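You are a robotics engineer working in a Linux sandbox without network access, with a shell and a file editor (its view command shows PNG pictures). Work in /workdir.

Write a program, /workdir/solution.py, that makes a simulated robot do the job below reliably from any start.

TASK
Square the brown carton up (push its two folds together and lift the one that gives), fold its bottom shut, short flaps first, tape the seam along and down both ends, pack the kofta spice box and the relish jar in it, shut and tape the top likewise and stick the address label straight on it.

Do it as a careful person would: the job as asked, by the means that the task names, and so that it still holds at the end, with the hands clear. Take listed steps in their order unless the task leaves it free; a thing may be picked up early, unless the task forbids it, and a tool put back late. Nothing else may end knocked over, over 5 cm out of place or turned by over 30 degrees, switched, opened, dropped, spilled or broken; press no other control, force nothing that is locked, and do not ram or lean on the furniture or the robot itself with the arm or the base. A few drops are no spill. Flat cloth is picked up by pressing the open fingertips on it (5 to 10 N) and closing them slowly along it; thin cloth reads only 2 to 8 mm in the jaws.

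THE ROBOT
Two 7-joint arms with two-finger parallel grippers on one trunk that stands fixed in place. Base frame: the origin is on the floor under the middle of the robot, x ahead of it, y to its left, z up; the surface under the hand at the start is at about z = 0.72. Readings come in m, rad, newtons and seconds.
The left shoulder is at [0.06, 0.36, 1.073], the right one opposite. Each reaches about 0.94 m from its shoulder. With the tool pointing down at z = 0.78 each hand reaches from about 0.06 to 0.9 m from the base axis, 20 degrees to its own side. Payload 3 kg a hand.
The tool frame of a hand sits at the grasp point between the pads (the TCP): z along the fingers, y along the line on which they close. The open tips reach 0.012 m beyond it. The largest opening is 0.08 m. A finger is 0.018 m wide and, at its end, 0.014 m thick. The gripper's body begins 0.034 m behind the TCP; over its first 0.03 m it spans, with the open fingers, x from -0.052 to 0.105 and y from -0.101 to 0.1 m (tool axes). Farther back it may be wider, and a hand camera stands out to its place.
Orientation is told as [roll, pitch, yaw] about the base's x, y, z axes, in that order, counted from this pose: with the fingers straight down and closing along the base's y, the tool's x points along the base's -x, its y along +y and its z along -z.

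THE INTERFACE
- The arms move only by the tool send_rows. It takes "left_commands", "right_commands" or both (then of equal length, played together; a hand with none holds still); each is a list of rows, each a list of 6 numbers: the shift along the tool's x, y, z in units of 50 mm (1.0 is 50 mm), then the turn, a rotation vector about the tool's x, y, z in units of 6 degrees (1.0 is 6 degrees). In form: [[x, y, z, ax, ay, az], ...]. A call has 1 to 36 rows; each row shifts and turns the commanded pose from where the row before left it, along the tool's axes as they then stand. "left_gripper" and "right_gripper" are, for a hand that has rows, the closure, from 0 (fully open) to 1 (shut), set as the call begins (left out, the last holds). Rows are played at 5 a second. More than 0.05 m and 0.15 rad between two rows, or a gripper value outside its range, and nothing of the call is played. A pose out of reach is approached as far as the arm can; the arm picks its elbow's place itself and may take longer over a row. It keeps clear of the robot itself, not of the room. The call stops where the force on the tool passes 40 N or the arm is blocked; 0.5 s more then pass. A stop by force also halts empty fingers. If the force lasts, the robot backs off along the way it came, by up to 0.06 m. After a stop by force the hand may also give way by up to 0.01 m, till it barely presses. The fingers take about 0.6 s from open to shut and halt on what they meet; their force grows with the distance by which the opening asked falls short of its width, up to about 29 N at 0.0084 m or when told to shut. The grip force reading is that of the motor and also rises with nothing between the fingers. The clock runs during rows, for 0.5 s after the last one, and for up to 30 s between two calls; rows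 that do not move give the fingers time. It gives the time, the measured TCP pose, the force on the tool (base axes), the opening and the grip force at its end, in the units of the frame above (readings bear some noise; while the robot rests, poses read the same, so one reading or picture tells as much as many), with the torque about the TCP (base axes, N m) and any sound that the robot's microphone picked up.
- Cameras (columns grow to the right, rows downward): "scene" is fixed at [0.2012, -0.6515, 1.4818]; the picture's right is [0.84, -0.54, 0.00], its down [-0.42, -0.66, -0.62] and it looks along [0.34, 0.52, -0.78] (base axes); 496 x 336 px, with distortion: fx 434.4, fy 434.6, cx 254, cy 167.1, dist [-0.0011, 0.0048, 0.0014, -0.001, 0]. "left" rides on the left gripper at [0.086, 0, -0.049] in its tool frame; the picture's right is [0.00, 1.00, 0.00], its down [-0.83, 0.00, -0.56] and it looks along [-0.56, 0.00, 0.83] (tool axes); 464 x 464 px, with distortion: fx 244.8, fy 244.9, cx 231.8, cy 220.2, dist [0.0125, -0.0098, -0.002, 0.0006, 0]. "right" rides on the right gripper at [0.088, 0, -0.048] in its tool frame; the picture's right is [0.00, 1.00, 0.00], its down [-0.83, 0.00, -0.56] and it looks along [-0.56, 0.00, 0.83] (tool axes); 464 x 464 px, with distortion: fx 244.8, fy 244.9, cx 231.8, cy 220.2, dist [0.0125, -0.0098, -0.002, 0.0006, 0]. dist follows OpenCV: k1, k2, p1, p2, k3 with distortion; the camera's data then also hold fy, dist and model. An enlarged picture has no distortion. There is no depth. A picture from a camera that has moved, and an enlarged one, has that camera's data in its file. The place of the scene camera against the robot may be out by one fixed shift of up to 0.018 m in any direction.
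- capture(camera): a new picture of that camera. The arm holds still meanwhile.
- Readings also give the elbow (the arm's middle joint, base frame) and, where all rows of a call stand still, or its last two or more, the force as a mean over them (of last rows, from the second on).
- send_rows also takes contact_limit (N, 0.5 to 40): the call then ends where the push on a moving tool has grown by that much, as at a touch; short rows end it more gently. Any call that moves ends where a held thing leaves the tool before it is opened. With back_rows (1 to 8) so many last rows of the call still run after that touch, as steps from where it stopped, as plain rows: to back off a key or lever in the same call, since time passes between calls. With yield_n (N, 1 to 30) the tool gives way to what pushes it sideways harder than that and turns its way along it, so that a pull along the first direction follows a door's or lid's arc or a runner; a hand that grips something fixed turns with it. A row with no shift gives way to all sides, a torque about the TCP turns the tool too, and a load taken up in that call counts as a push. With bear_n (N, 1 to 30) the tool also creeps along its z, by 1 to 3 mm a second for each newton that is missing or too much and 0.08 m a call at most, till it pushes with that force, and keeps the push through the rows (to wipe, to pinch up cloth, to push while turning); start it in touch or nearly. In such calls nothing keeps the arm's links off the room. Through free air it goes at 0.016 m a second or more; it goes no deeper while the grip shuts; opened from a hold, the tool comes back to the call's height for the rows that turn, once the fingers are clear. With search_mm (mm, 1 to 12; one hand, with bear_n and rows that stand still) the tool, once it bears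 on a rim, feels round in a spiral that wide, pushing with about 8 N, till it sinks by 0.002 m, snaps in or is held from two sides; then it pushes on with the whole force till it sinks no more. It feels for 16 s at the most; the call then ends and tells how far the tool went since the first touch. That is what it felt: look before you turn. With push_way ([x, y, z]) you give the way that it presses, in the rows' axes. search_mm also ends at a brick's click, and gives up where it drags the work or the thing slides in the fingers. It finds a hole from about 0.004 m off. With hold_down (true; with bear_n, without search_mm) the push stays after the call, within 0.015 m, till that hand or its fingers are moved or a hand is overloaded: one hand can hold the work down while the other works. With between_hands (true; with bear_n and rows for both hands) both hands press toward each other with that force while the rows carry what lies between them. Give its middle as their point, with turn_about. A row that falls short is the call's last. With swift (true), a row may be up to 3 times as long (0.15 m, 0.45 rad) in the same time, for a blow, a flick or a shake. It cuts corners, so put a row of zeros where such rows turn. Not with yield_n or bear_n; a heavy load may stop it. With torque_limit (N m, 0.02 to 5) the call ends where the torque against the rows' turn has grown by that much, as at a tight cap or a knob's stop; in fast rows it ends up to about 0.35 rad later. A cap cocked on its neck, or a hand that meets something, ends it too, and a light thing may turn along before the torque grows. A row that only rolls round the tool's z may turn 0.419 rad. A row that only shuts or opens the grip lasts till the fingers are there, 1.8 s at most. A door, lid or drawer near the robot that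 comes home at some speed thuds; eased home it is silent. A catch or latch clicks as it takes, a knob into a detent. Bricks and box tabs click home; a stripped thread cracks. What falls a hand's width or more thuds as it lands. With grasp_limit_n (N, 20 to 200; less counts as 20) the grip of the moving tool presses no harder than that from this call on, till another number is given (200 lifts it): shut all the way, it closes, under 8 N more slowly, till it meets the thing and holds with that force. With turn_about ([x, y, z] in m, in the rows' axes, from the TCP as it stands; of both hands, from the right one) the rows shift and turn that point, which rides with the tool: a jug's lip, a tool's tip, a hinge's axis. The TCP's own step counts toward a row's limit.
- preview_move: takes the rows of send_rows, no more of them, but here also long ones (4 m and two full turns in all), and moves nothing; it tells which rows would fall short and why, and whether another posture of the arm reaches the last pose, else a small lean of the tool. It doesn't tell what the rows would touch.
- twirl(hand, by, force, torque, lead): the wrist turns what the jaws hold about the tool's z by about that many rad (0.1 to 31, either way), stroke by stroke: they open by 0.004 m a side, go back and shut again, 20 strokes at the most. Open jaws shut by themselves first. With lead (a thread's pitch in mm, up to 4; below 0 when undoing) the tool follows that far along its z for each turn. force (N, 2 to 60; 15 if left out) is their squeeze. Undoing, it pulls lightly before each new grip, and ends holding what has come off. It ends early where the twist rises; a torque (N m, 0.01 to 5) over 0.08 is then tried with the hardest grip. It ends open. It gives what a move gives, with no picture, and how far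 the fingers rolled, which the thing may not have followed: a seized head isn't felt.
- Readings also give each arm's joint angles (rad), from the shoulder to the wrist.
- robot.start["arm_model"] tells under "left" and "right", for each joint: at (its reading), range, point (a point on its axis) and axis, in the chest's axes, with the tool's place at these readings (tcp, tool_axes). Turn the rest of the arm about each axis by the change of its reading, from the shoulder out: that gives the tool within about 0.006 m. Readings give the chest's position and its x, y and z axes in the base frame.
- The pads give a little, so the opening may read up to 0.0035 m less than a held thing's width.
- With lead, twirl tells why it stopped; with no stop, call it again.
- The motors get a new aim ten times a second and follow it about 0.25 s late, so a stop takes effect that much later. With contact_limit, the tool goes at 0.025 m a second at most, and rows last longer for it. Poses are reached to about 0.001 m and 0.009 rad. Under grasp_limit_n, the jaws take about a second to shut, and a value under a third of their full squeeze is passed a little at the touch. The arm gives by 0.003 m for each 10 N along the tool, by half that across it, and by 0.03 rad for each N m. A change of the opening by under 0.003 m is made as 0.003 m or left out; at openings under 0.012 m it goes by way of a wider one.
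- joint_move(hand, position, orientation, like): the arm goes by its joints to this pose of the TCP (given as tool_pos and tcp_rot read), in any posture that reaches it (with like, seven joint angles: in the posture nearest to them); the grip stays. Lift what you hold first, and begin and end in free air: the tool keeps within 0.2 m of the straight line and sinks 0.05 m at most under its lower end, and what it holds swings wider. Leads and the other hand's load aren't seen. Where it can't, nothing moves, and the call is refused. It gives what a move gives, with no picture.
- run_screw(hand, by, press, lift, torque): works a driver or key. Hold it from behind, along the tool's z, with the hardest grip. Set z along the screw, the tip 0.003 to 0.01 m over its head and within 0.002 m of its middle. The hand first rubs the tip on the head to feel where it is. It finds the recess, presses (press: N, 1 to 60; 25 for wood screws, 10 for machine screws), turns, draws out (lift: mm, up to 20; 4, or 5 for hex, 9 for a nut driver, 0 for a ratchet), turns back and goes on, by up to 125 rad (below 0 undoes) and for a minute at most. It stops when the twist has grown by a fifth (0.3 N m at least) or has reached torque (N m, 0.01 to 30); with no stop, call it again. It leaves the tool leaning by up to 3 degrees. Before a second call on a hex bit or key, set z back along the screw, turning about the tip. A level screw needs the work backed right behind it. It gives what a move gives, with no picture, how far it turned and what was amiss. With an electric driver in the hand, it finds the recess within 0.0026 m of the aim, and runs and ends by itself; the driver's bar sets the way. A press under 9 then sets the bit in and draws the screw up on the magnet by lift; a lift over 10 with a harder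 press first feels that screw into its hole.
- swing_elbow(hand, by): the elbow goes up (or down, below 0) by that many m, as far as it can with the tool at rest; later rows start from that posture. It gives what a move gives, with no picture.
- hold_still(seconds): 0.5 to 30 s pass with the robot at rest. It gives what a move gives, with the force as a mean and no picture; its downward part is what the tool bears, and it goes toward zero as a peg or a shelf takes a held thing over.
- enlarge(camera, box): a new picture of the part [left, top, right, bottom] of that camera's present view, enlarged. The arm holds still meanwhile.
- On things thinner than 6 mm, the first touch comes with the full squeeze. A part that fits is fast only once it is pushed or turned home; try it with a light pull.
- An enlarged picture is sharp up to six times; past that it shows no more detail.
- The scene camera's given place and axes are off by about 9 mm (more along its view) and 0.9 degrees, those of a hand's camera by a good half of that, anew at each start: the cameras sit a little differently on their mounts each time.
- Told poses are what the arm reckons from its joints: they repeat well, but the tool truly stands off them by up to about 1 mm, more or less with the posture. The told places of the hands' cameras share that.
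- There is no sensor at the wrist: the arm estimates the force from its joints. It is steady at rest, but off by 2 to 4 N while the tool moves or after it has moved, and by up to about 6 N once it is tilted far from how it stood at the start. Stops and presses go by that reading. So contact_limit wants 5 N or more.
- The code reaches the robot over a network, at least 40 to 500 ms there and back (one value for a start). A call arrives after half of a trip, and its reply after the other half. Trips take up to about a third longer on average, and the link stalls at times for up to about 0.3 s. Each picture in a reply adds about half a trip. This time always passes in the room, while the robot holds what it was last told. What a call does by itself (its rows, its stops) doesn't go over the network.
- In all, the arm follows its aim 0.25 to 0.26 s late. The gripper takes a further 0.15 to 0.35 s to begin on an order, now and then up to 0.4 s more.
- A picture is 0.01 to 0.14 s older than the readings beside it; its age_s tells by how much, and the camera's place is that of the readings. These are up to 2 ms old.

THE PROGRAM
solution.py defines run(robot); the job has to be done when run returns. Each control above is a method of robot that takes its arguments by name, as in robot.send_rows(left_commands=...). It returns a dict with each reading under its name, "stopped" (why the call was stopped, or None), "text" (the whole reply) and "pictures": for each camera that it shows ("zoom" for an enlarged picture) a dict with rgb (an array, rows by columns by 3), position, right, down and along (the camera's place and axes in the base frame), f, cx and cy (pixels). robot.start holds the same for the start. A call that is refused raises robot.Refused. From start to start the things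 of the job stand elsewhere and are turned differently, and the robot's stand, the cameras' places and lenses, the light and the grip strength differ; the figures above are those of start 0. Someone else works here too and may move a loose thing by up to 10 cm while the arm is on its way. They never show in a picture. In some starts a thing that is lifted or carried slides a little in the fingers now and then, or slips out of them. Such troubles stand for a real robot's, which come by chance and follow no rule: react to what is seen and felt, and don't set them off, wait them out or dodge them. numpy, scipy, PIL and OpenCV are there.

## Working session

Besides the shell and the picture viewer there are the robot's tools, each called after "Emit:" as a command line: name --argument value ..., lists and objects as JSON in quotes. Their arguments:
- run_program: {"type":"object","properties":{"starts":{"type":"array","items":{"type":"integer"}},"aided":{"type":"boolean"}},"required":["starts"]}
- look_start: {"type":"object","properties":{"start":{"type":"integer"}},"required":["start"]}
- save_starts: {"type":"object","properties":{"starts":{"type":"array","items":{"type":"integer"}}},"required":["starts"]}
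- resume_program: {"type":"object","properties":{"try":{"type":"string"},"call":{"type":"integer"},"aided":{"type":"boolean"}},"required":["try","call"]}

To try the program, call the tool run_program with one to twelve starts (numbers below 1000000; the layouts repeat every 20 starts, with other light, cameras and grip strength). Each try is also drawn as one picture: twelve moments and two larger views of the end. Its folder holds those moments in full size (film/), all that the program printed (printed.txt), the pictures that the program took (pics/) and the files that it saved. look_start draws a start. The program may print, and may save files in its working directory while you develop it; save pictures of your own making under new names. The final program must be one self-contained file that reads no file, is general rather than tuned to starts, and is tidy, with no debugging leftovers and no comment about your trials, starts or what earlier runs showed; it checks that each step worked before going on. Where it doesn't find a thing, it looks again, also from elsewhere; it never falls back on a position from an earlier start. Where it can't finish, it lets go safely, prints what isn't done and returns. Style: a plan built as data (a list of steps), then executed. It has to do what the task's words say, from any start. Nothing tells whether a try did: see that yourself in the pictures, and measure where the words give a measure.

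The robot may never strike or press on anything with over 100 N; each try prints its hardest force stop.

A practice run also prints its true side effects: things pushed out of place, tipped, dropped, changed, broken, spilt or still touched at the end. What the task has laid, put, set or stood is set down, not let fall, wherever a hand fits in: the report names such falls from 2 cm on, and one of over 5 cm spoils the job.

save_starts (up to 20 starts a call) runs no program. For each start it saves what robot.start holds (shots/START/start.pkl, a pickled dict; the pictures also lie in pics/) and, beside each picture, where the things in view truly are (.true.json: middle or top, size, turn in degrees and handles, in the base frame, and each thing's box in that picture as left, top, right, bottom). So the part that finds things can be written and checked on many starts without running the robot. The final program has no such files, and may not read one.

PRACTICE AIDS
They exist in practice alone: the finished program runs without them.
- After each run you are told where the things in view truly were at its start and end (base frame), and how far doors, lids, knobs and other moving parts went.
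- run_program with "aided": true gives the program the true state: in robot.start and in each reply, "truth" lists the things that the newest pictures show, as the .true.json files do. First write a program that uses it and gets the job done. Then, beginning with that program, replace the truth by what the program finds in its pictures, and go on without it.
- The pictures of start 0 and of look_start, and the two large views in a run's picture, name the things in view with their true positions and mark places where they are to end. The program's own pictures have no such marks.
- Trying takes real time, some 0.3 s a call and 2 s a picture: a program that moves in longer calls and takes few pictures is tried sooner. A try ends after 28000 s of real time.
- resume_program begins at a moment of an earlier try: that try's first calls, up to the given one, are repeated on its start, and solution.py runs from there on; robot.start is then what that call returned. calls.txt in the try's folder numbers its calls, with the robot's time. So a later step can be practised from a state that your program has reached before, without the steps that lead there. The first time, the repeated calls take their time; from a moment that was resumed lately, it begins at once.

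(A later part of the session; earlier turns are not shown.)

```bash
cd /workdir; ls dev; cat dev/base.py
```

```text
base.py
c2.py
coll.py
e1.py
e10.py
e11.py
e12.py
e13.py
e14.py
e15.py
e16.py
e17.py
e18.py
e19.py
e2.py
e20.py
e21.py
e22.py
e23.py
e24.py
e25.py
e26.py
e27.py
e28.py
e29.py
e3.py
e30.py
e31.py
e32.py
e33.py
e34.py
e35.py
e36.py
e37.py
e38.py
e39.py
e4.py
e40.py
e41.py
e5.py
e6.py
e7.py
e8.py
e9.py
ext.py
k1.py
k10.py
k2.py
k3.py
k4.py
k5.py
k6.py
k7.py
k8.py
k9.py
kin.py
lay.py
mont.py
o2.py
ortho.py
t1.py
import numpy as np, cv2, pickle, time
from scipy.spatial.transform import Rotation as Rot
from PIL import Image
np.set_printoptions(precision=4, suppress=True, linewidth=200)
R0 = np.diag([-1.0, 1.0, -1.0])
def V(*a): return np.array(a, float)
def unit(v): v=np.asarray(v,float); return v/np.linalg.norm(v)
def rot(axis, deg): return Rot.from_rotvec(unit(axis)*np.radians(deg)).as_matrix()
X,Y,Z = np.eye(3)
def rpy_to_R(r): return Rot.from_euler('xyz', r).as_matrix() @ R0
def R_to_rpy(R): return Rot.from_matrix(R @ R0.T).as_euler('xyz')
def frame(z, x=None, y=None):
    z=unit(z)
    if x is not None:
        x=unit(np.asarray(x,float)-z*np.dot(x,z)); y=np.cross(z,x)
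    else:
        y=unit(np.asarray(y,float)-z*np.dot(y,z)); x=np.cross(y,z)
    return np.column_stack([x,y,z])
def down(yaw=0): return rot(Z,yaw)@R0
class Bot:
    def __init__(s, robot):
        s.r=robot; s.last=robot.start; s.truth={}; s.note(robot.start); s.n=0; s.cmd={h:s.pose(h) for h in ('left','right')}
    def note(s, o):
        if 'left_tool_pos' in o: s.last=o
        for l in o.get('text','').split('\n'):
            if any(w in l for w in ('short','left the tool','slip')) and not l.startswith('truth'): print('  NOTE',l[:300])
        if 'out of reach' in o.get('text','') and o is not s.r.start and getattr(s,'strict',True): raise SystemExit(0)
        t=o.get('truth')
        if t:
            if isinstance(t,dict): t=t.get('things',t)
            for x in t: s.truth[x['name']]=x
        return o
    def pose(s,h): return V(*s.last[h+'_tool_pos']), rpy_to_R(s.last[h+'_tcp_rot'])
    def force(s,h): return V(*s.last[h+'_wrist_force'])
    def rows(s, start, way, step=0.04, turn=8.0):
        p,R=start; out=[]
        for q,Q in way:
            Q=R if Q is None else Q
            rv=Rot.from_matrix(R.T@Q).as_rotvec()
            n=max(1,int(np.ceil(max(np.linalg.norm(q-p)/step, np.degrees(np.linalg.norm(rv))/turn)-1e-9)))
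            d=(q-p)/n; dR=Rot.from_rotvec(rv/n).as_matrix()
            for i in range(n):
                out.append(list(R.T@d/0.05)+list(np.degrees(rv/n)/6)); R=R@dR
            p=q
        return [[float(v) for v in r] for r in out]
    def go(s, h, way, grip=None, step=0.04, turn=8.0, pad=0, **kw):
        if isinstance(way,tuple): way=[way]
        way=list(way); Q0=s.cmd[h][1]
        for i,(q,Q) in enumerate(way): Q0=Q0 if Q is None else Q; way[i]=(q,Q0)
        rows=s.rows(s.cmd[h], way, step, turn)+[[0.0]*6]*pad; s.cmd[h]=way[-1]
        while rows:
            a={h+'_commands':rows[:36]}; rows=rows[36:]
            if grip is not None: a[h+'_gripper']=grip
            o=s.note(s.r.send_rows(**a,**kw))
            if o['stopped']: print('  stopped',h,o['stopped'][:110]); s.cmd[h]=s.pose(h); break
        return o
    def shot(s, cam, name=None, box=None):
        o=s.note(s.r.capture(camera=cam) if box is None else s.r.enlarge(camera=cam, box=box))
        p=o['pictures'][cam if box is None else 'zoom']
        if name:
            Image.fromarray(p['rgb']).save(name+'.png'); pickle.dump((p,dict(s.truth)),open(name+'.pkl','wb'))
        return p
CAM_P=V(0.087,0,-0.0485); CAM_R=np.column_stack([V(0,1,0),V(-0.8265,0,-0.563),V(-0.563,0,0.8265)])
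def cam_pose(eye, target, right):
    a=unit(target-eye); r=unit(right-a*np.dot(right,a)); d=np.cross(a,r)
    R=np.column_stack([r,d,a])@CAM_R.T
    return eye-R@CAM_P, R
def project(p, P):
    P=np.atleast_2d(P)-p['position']; z=P@p['along']
    return np.column_stack([p['cx']+p['f']*(P@p['right'])/z, p['cy']+p.get('fy',p['f'])*(P@p['down'])/z])
def zoom_at(b, cam, P, half, name):
    p=b.shot(cam); u,v=project(p,P)[0]; d=np.dot(P-p['position'],p['along']); r=half*p['f']/d
    H,W=p['rgb'].shape[:2]; r=min(r,H/2-1); u=np.clip(u,r,W-r); v=np.clip(v,r,H-r)
    return b.shot(cam,name,[int(u-r),int(v-r),int(u+r),int(v+r)])
def go2(b, L, Rr, gl=None, gr=None, step=0.04, turn=8.0, pad=0, **kw):
    """L and Rr: equally long lists of waypoints, played together."""
    if isinstance(L,tuple): L=[L]; Rr=[Rr]
    cur=b.cmd; rows={'left':[],'right':[]}
    for wl,wr in zip(L,Rr):
        w={'left':wl,'right':wr}
        for h in w:
            if w[h] is None: w[h]=cur[h]
            if w[h][1] is None: w[h]=(w[h][0],cur[h][1])
        n=max(len(b.rows(cur[h],[w[h]],step,turn)) for h in w)
        for h in w:
            p,R=cur[h]; q,Q=w[h]; rv=Rot.from_matrix(R.T@Q).as_rotvec()
            way=[(p+(q-p)*k/n,R@Rot.from_rotvec(rv*k/n).as_matrix()) for k in range(1,n+1)]
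            rows[h]+=b.rows(cur[h],way,1,90); cur[h]=w[h]
    for h in rows: rows[h]+=[[0.0]*6]*pad
    while rows['left']:
        a={h+'_commands':rows[h][:36] for h in rows}; rows={h:rows[h][36:] for h in rows}
        if gl is not None: a['left_gripper']=gl
        if gr is not None: a['right_gripper']=gr
        o=b.note(b.r.send_rows(**a,**kw))
        if o['stopped']: print('  stopped2',o['stopped'][:110]); b.cmd={h:b.pose(h) for h in rows}; break
    return o
def st(b,tag=''):
    T=b.truth; c=T.get('brown carton',{})
    f=lambda n: T.get('brown carton '+n,{}).get('now')
    print(f"{tag} t={b.last['time']} L{b.pose('left')[0]} F{b.force('left')} w{b.last['left_width']} R{b.pose('right')[0]} F{b.force('right')} w{b.last['right_width']}\n     c={c.get('centre')} yaw {c.get('yaw')} tilt {c.get('tilt')} walls l,r {f('left wall')},{f('right wall')} bot l,r,f,b",[f(s+' bottom flap') for s in('left','right','front','back')],'top',[f(s+' top flap') for s in('left','right','front','back')])
def s1(b,tag=''):
    T=b.truth; c=T.get('brown carton',{})
    f=lambda n: T.get('brown carton '+n,{}).get('now')
    print(f"{tag} L{b.pose('left')[0]} F{b.force('left')} R{b.pose('right')[0]} F{b.force('right')} c={c.get('centre')} y{c.get('yaw')} t{c.get('tilt')} w{f('left wall')}")

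def jm(b,h,p,R,like=None):
    kw={} if like is None else {'like':[float(v) for v in like]}
    o=b.note(b.r.joint_move(hand=h,position=[float(v) for v in p],orientation=[float(v) for v in R_to_rpy(R)],**kw)); b.cmd[h]=b.pose(h); return o
def hand(a,tilt):
    t=np.radians(tilt); return frame(-Z*np.cos(t)+a*np.sin(t),x=-a)
def tcp(corner,R): return corner-R@V(-0.009,0,0.012)
def fl(b,tag=''):
    T=b.truth; c=T.get('brown carton',{})
    f=lambda n: T.get('brown carton '+n,{}).get('now')
    print(tag,f"c={c.get('centre')} y{c.get('yaw')} t{c.get('tilt')} w{f('left wall')} bot lrfb",[f(s+' bottom flap') for s in('left','right','front','back')],'top',[f(s+' top flap') for s in('left','right','front','back')],'FL',b.force('left'),'FR',b.force('right'))
ROLLER=V(0.1412,-0.0502,0); RR_=0.0123
def pick_gun(b,u=-0.045):
    b.go('right',(V(0.52,-0.58,1.0),down())); b.shot('right')
    g=b.truth['red tape gun']; c=V(*g['centre']); Rg=rot(Z,g['yaw'])
    p=c+Rg@V(u,-0.0172,0); R=Rg@R0
    b.go('right',[(p+Z*0.12,R),(p+Z*0.03,R)],grip=0.3); b.go('right',(p-Z*0.003,R),step=0.015,pad=1)
    b.go('right',(p-Z*0.003,R),grip=1.0,pad=4)
    p,R=b.pose('right'); b.gun=(R.T@(c+Rg@ROLLER-p), R.T@Rg)
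    print('gripped',b.last['right_width'],b.last['right_finger_force'])
def gun_pose(b,roller,Rg):
    R=Rg@b.gun[1].T; return roller-R@b.gun[0],R
def gunR(travel,phi):
    """handle phi degrees up from the horizontal travel direction"""
    t=unit(travel); f=np.radians(phi); u=-(t*np.cos(f)+Z*np.sin(f)); v=-t*np.sin(f)+Z*np.cos(f)
    return np.column_stack([u,v,np.cross(u,v)])
def gs(b,tag=''):
    p,R=b.pose('right'); g=b.truth.get('red tape gun',{}); Rg=R@b.gun[1]; ro=p+R@b.gun[0]
    print(tag,'roller',ro,'F',b.force('right'),'T',V(*b.last['right_torque']),'w',b.last['right_width'],'dc',(Rg.T@(V(*g['centre'])-(ro-Rg@ROLLER))).round(3),g['yaw'],g['tilt'],[l for l in b.last['text'].split('\n') if 'sound' in l or 'heard' in l])
def sq_geo(c,a):
    RL=hand(a,5); RR=hand(-a,5)
    S=lambda th: np.interp(th,[30,50,90],[0,0.04,0.085])
    def left(th,d):
        t=np.radians(th); c2=c+a*S(th); HL=c2-a*0.11+Z*0.0035
        p=tcp(c2-a*(0.11+0.0035*np.sin(t)-d)+Z*np.interp(th,[15,30,50],[0.003,0.0045,0.006]),RL)
        s=(0.059-0.0035*np.cos(t))/np.sin(t); y=-s*np.cos(t)+0.0035*np.sin(t)+0.048
        if th>45 and y-d>(HL-p)@a: p=p+a*((HL-p)@a-(y-d))
        return p,RL
    def right(th,d,dz):
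        t=np.radians(th); C=c+a*(S(th)+0.11)+Z*0.0035+0.15*(np.cos(t)*a+np.sin(t)*Z)
        return tcp(C-a*d+Z*dz,RR),RR
    return left,right
def square(b, top=150):
    T=b.truth
    c=V(*T['brown carton']['centre']); c[2]=0.72; a=rot(Z,T['brown carton']['yaw'])@X
    left,right=sq_geo(c,a)
    pl,pr=left(2,-0.01),right(2,-0.01,0.0)
    go2(b,[(pl[0]+Z*0.05,pl[1]),pl],[(pr[0]+Z*0.05,pr[1]),pr],gl=0.3,gr=0.3,step=0.02,pad=1)
    b.shot('left'); b.shot('right')
    go2(b,left(2,0.013),right(2,0.013,0.0),step=0.003,pad=2); s1(b,'push')
    D=lambda th: np.interp(th,[4,12,20,30,45,90],[0.013,0.009,0.006,0.004,0.003,0.003])
    DZ=lambda th: np.interp(th,[20,60,85,125,140],[0.0,-0.001,-0.003,-0.003,-0.001])
    last=2
    for th in (8,20,30,45,60,75,90):
        ts=np.linspace(last,th,6)[1:]
        go2(b,[left(t,D(t)) for t in ts],[right(t,D(t),DZ(t)) for t in ts],step=0.006,pad=2); last=th
        s1(b,f'arc {th}')
    p,R=b.cmd['left']; b.go('left',[(p-a*0.02+Z*0.05,R),(p-a*0.1+Z*0.2,R)]); s1(b,'left away')
    for th in (105,120,top,120,105,90):
        ts=np.linspace(last,th,6)[1:]
        b.go('right',[right(t,0.002,DZ(t) if th>last else 0.001) for t in ts],step=0.008,pad=2); last=th
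        s1(b,f'arc {th}')
    p,R=b.cmd['right']; b.go('right',(p+a*0.02+Z*0.08,R)); b.shot('right'); fl(b,'squared')
def squeeze_pose(M,Rc,side,dn,U,alpha,over):
    """Rc columns: A (long axis), D (bottom->top), N. side +1: hand on +A end. U in carton coords (d,n)."""
    A,D,N=Rc.T; u=unit(D*U[0]+N*U[1]); al=np.radians(alpha)
    R=frame(-u*np.cos(al)-side*A*np.sin(al), x=side*A*np.cos(al)-u*np.sin(al))
    return tcp(M+side*A*(0.1135-over)+D*dn[0]+N*dn[1],R),R
def carry(b,poses,dn,U,alpha,over,**kw):
    return go2(b,[squeeze_pose(M,Rc,-1,dn,U,alpha,over) for M,Rc in poses],[squeeze_pose(M,Rc,1,dn,U,alpha,over) for M,Rc in poses],**kw)
def lean(deg): return (np.sin(np.radians(deg)),np.cos(np.radians(deg)))
def turn_poses(P,a,roll,alpha,over,ul=20,al=42):
    """P: middle of the pivot axis. Left hand is a fixed pivot, the right hand leans away by roll degrees."""
    Rc=np.column_stack([a,np.cross(Z,a),Z])
    return squeeze_pose(P,Rc,-1,(0,0),lean(ul),al,over),squeeze_pose(P,Rc,1,(0,0),lean(roll),alpha,over)
def turn_go(b,states,**kw):
    ps=[turn_poses(*s) for s in states]
    return go2(b,[p[0] for p in ps],[p[1] for p in ps],**kw)
def flap_hand(out,tilt):
    """tool pointing down, leaning outward by tilt, camera on the outward side"""
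    t=np.radians(tilt); return frame(-Z*np.cos(t)-out*np.sin(t),x=out)
def ang(b):
    T=b.truth; f=lambda n: T.get('brown carton '+n,{}).get('now')
    c=T['brown carton']
    return f"c={c['centre']} y{c['yaw']} t{c['tilt']} w{f('left wall')} bot {[f(s+' bottom flap') for s in('left','right','front','back')]} top {[f(s+' top flap') for s in('left','right','front','back')]} FL{b.force('left')} FR{b.force('right')}"
def tipc(R,n):
    """offset from the TCP of the fingertip point that leads along -n (closed gripper)"""
    l=R.T@(-n); return R@V(np.sign(l[0])*0.009*min(1,abs(l[0])*8),0,0.012 if l[2]>-0.05 else 0.0)
def inward(h,out,th,r,tilt,off=0.0):
    """fingertip on the outer face of a flap folded in by th"""
    t=np.radians(th); R=flap_hand(out,tilt)
    e=-np.sin(t)*out+np.cos(t)*Z; n=np.cos(t)*out+np.sin(t)*Z
    return h+e*r+n*(0.002+off)-tipc(R,n),R
def AN(psi): A=rot(Z,psi)@X; return A,np.cross(Z,A)
def vert(h,out,lat,z,tilt): R=flap_hand(out,tilt); return h+out*lat+Z*z-R@V(-0.009,0,0.012),R
def up(pose,dz,d=0): return pose[0]+Z*dz+d,pose[1]
def cgeo(b,z=0.897):
    T=b.truth; g=T['brown carton']; A,N=AN(g['yaw']); w=np.radians(T['brown carton left wall']['now'])
    C=V(*g['centre'])+N*0.0018+0.075*(A*np.cos(w)+N*np.sin(w)); C[2]=z
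    return C,A,N
def edge(h,out,th,tilt,over=0.0015,r=0.076):
    t=np.radians(th); R=flap_hand(out,tilt); e=-np.sin(t)*out+np.cos(t)*Z
    return h+e*r+out*0.002+R[:,2]*(over-0.012),R
def an(b):
    T=b.truth; f=lambda n: T.get('brown carton '+n,{}).get('now'); c=T['brown carton']
    r=lambda v: ' '.join('?' if x is None else f'{x:.0f}' for x in v)
    return f"{r(V(*c['centre'])*1000)} y{c['yaw']:.0f} t{c['tilt']} w{f('left wall'):.0f} b {r([f(s+' bottom flap') for s in('left','right','front','back')])} t {r([f(s+' top flap') for s in('left','right','front','back')])} FL {r(b.force('left'))} FR {r(b.force('right'))}"
def g2(b,tag=''):
    p,R=b.pose('right'); ro=p+R@b.gun[0]
    print(tag,'ro',(ro*1000).round(1),an(b),'T',V(*b.last['right_torque']).round(2),[l for l in b.last['text'].split('\n') if 'sound' in l or 'heard' in l])
def gp(b,tag=''):
    """true pose of the gun in the right hand"""
    b.shot('right'); g=b.truth['red tape gun']; p,R=b.pose('right')
    c=R.T@(V(*g['centre'])-p); h=R.T@(V(*g['handles'][0])-p) if 'handles' in g else c*0
    print(tag,'gun in tool',(c*1000).round(1),(h*1000).round(1),'pivot',np.degrees(np.arctan2(c[2]-h[2],h[0]-c[0])).round(1),g['yaw'],g['tilt'],b.last['right_width'])
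def g3(b,tag=''):
    p,R=b.pose('right'); ro=p+R@b.gun[0]; T=b.truth; f=lambda n: T.get('brown carton '+n,{}).get('now')
    r=lambda v: ' '.join('?' if x is None else f'{x:.0f}' for x in v)
    print(tag,'ro',r(ro*1000),'| c',r(V(*T['brown carton']['centre'])*1000),'| flaps',r([f(s) for s in('front bottom flap','back bottom flap')]),'| F',r(b.force('right')),'T',V(*b.last['right_torque']).round(1),'w',b.last['right_width'],[l for l in b.last['text'].split('\n') if 'heard' in l])
```

```bash
cd /workdir/dev; cat ext.py; cat coll.py; cat kin.py
```

```text
def lean_hand(out,tilt,eta=0):
    return rot(np.cross(Z,out),tilt)@frame(-Z,x=rot(Z,eta)@out)
def tip_on(P,n,R,half=V(0.009,0.014)):
    l=R.T@(-n); return P-R@V(*(half*np.clip(l[:2]*8,-1,1)),0.012),R
def on_flap(h,out,th,r,R,side=1,gap=0.0):
    """fingertip on the outer (side=1) or inner (-1) face of a flap folded in by th"""
    t=np.radians(th); e=-np.sin(t)*out+np.cos(t)*Z; n=side*(np.cos(t)*out+np.sin(t)*Z)
    return tip_on(h+e*r+n*(0.002+gap),n,R)
def split(R,h):
    z=R[:,2]; ax=np.cross(-Z,z); s=np.linalg.norm(ax); rv=ax/s*np.arctan2(s,-z[2]) if s>1e-9 else V(0,0,0)
    x=(Rot.from_rotvec(-rv).as_matrix()@R)[:,0]; yaw=np.degrees(np.arctan2(-x[1],-x[0])); lo=-242 if h=='left' else -118
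    return (yaw-lo)%360+lo,rv
def glide(h,a,c,n=None):
    (y0,r0),(y1,r1)=split(a[1],h),split(c[1],h); n=n or int(abs(y1-y0)//40)+1
    return [(a[0]+(c[0]-a[0])*t,Rot.from_rotvec(r0+(r1-r0)*t).as_matrix()@down(y0+(y1-y0)*t)) for t in np.arange(1,n+1)/n]
def fly(b,h,pose,then=(),**kw):
    kw.setdefault('step',0.048); kw.setdefault('turn',8.4)
    return b.go(h,glide(h,b.cmd[h],pose)+list(then),**kw)
def fly2(b,l,r,tl=(),tr=(),**kw):
    kw.setdefault('step',0.048); kw.setdefault('turn',8.4)
    return go2(b,glide('left',b.cmd['left'],l,6)+list(tl),glide('right',b.cmd['right'],r,6)+list(tr),**kw)
LO=V(-2.86,-1.73,-2.86,0.105,-2.86,-0.576,-3.648); HI=V(2.86,1.73,2.86,3.037,2.86,3.124,2.077)
def mg(b):
    s=''
    for h in ('left','right'):
        q=V(*b.last[h+'_joint angles']); lo,hi=np.array(b.r.start['arm_model'][h]['range']).T if 'arm_model' in b.r.start else (LO,HI)
        m=np.minimum(q-lo,hi-q); s+=f' {h[0]}:{m.min():.2f}j{m.argmin()+1}'
    return s
def cpose(b,psi):
    """centre, A, N of the standing carton, A nearest to the heading psi"""
    T=b.truth; g=T['brown carton']; A,N=AN(g['yaw']); w=np.radians(wall(b)); c=V(*g['centre'])
    n=N if c[2]>0.81 else -N
    C=c+n*0.0018+0.075*(A*np.cos(w)+n*np.sin(w)); A=A*np.sign(A@AN(psi)[0])
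    return C,A,np.cross(Z,A)
def sqz(P,N,th,beta,cam,over):
    out=-N; u=rot(N,th)@Z; be=np.radians(beta)
    z=-out*np.cos(be)-u*np.sin(be); x=cam*(u*np.cos(be)-out*np.sin(be)); R=frame(z,x=x)
    s=np.sign(beta) if beta else 1
    return P+out*(0.0785-over)+u*s*0.009-R@V(cam*s*0.009,0,0.012),R

def wall(b):
    for n,f in (('left',lambda v:v),('right',lambda v:v),('back',lambda v:180-v)):
        if 'brown carton '+n+' wall' in b.truth: return f(b.truth['brown carton '+n+' wall']['now'])
    return 88
def an(b):
    T=b.truth; f=lambda n: T.get('brown carton '+n,{}).get('now'); c=T['brown carton']
    r=lambda v: ' '.join('?' if x is None else f'{x:.0f}' for x in v)
    return f"{r(V(*c['centre'])*1000)} y{c['yaw']:.0f} t{c['tilt']} w{wall(b):.0f} b {r([f(s+' bottom flap') for s in('left','right','front','back')])} t {r([f(s+' top flap') for s in('left','right','front','back')])} FL {r(b.force('left'))} FR {r(b.force('right'))}"
from base import *
# hand boxes in the tool frame: (xlo,xhi,ylo,yhi,hlo,hhi) mm
HB=[(-20,20,-102,102,34,105),(-52,-20,-17,17,45,80),(20,78,-16,16,62,100),(78,115,-16,16,50,83),(-44,44,-44,44,105,200)]
def boxpts(b,n=0.008):
    lo=V(b[0],b[2],-b[5])/1000; hi=V(b[1],b[3],-b[4])/1000
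    g=[np.linspace(l,h,int(np.ceil((h-l)/n))+1) for l,h in zip(lo,hi)]
    P=np.stack(np.meshgrid(*g,indexing='ij'),-1).reshape(-1,3)
    return P[(np.isclose(P,lo)|np.isclose(P,hi)).sum(1)>=1]
HP=np.vstack([boxpts(b,0.005) for b in HB])
def sdf(P,c,R,h):
    q=np.abs((P-c)@R)-h; return np.linalg.norm(np.maximum(q,0),axis=1)+np.minimum(q.max(1),0)
def handpts(pose): return pose[0]+HP@pose[1].T
def hand_sdf(P,pose):
    p,R=pose; d=9
    for b in HB:
        lo=V(b[0],b[2],-b[5])/1000; hi=V(b[1],b[3],-b[4])/1000
        d=min(d,sdf(P,p+R@(lo+hi)/2,R,(hi-lo)/2).min())
    return d
def lean_hand(out,tilt,eta=0):
    return rot(np.cross(Z,out),tilt)@frame(-Z,x=rot(Z,eta)@out)
def tip_on(P,n,R,half=V(0.009,0.014)):
    l=R.T@(-n); return P-R@V(*(half*np.clip(l[:2]*8,-1,1)),0.012),R
def on_flap(h,out,th,r,R):
    t=np.radians(th); e=-np.sin(t)*out+np.cos(t)*Z; n=np.cos(t)*out+np.sin(t)*Z
    return tip_on(h+e*r+n*0.002,n,R)
if __name__=='__main__':
    flaps=[(V(0,s*0.0768,0.04),np.eye(3),V(0.11,0.002,0.042)) for s in(1,-1)]
    for mirror in (1,-1):
      for tau in (15,22,30):
        for eta in (50,56,62,68):
          s=f'm{mirror} tau{tau} eta{eta}:'
          for off in ((0,0.008) if mirror==1 else (0,0.01,0.02)):
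            w=9;hh=9
            for th,r in ((45,0.045),(70,0.035),(90,0.03),(105,0.03),(120,0.03)):
                l=on_flap(V(0.1115,-off,0),X,th,r,lean_hand(X,tau,eta)); rr=on_flap(V(-0.1115,mirror*off,0),-X,th,r,lean_hand(-X,tau,eta*mirror))
                P=handpts(l); w=min(w,*[sdf(P,*f).min() for f in flaps]); hh=min(hh,hand_sdf(P,rr))
            s+=f'  off{off*1000:.0f}: flap {w*1000:.0f} hand {hh*1000:.0f}'
          print(s)
from base import *
import pickle
_s=pickle.load(open('/workdir/shots/1/start.pkl','rb'))
class Arm:
    def __init__(s,h,start=_s):
        m=start['arm_model'][h]; s.at=V(*m['at']); s.lo,s.hi=np.array(m['range']).T
        s.P=np.array(m['point']); s.A=np.array([unit(a) for a in m['axis']]); s.t=V(*m['tcp']); s.R=np.array(m['tool_axes'])
        s.C=V(*start['chest position']); s.q0=V(*start[h+'_joint angles'])
        s.R=s.R.T if np.abs(s.R.T-rpy_to_R(start[h+'_tcp_rot'])).sum()<np.abs(s.R-rpy_to_R(start[h+'_tcp_rot'])).sum() else s.R
    def fk(s,q):
        R=np.eye(3); t=s.C.copy(); pts=[]; ax=[]
        Rs=Rot.from_rotvec(s.A*(q-s.at)[:,None]).as_matrix()
        for i in range(7):
            pts.append(R@s.P[i]+t); ax.append(R@s.A[i])
            t=t+R@(s.P[i]-Rs[i]@s.P[i]); R=R@Rs[i]
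        return R@s.t+t,R@s.R,np.array(pts),np.array(ax)
    def ik(s,q,p,R,n=30,null=0.05):
        q=q.copy()
        for it in range(n):
            pc,Rc,pts,ax=s.fk(q)
            e=np.r_[p-pc,0.3*Rot.from_matrix(R@Rc.T).as_rotvec()]
            J=np.vstack([np.cross(ax,pc-pts).T,0.3*ax.T])
            m=np.minimum(q-s.lo,s.hi-q); w=np.clip(m/0.3,0.02,1)
            Jw=J*w; dq=w*(Jw.T@np.linalg.solve(Jw@Jw.T+1e-4*np.eye(6),e))
            if it<n-6:
                g=1/np.maximum(q-s.lo,0.05)**2-1/np.maximum(s.hi-q,0.05)**2
                v=np.linalg.svd(J)[2][-1]; dq+=v*np.clip(null*(v@g),-0.02,0.02)
            dq*=min(1,0.2/max(np.abs(dq).max(),1e-9))
            q=np.clip(q+dq,s.lo,s.hi)
        pc,Rc,pts,ax=s.fk(q)
        return q,np.linalg.norm(p-pc),np.degrees(np.linalg.norm(Rot.from_matrix(R@Rc.T).as_rotvec()))
    def follow(s,q,way,step=0.04,turn=8,show=False,n=10):
        p,R=s.fk(q)[:2]; worst=(9,None); err=0
        for k,(p1,R1) in enumerate(way):
            rv=Rot.from_matrix(R.T@R1).as_rotvec(); m=max(1,int(np.ceil(max(np.linalg.norm(p1-p)/step,np.degrees(np.linalg.norm(rv))/turn))))
            for i in range(1,m+1):
                q,e1,e2=s.ik(q,p+(p1-p)*i/m,R@Rot.from_rotvec(rv*i/m).as_matrix(),n)
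                mg=np.minimum(q-s.lo,s.hi-q); err=max(err,e1+e2*0.002)
                if mg.min()<worst[0]: worst=(round(mg.min(),2),int(mg.argmin())+1,k)
            p,R=p1,R1
            if show: pts=s.fk(q)[2]; print(k,q.round(2),'err',round(e1,4),round(e2,1),'elbow',pts[3].round(2),'wrist',pts[4].round(2))
        return q,worst,round(err,4)
if __name__=='__main__':
    L,Rr=Arm('left'),Arm('right')
    print(L.fk(V(-0.583, 1.08, 1.372, 1.625, -0.024, 1.218, -0.62))[:3]); print(Rr.fk(V(-0.372, 0.49, 0.105, 1.552, 0.552, 1.946, -1.534))[:3])
    c=V(0.554,-0.316,0.7985); a=-Y; Rc=np.column_stack([a,np.cross(Z,a),Z]); dn=(-0.012,0.04); U=(-1,1); al=43
    for arm,sd in ((L,-1),(Rr,1)):
        print(arm.follow(arm.q0,[squeeze_pose(c+Z*z,Rc,sd,dn,U,al,-0.02) for z in (0.12,0.1,0.05,0)]+[squeeze_pose(V(0.55,-0.2,0.89),rot(a,-t)@Rc,sd,dn,U,al,0) for t in (0,30,60,90)],show=True))
```

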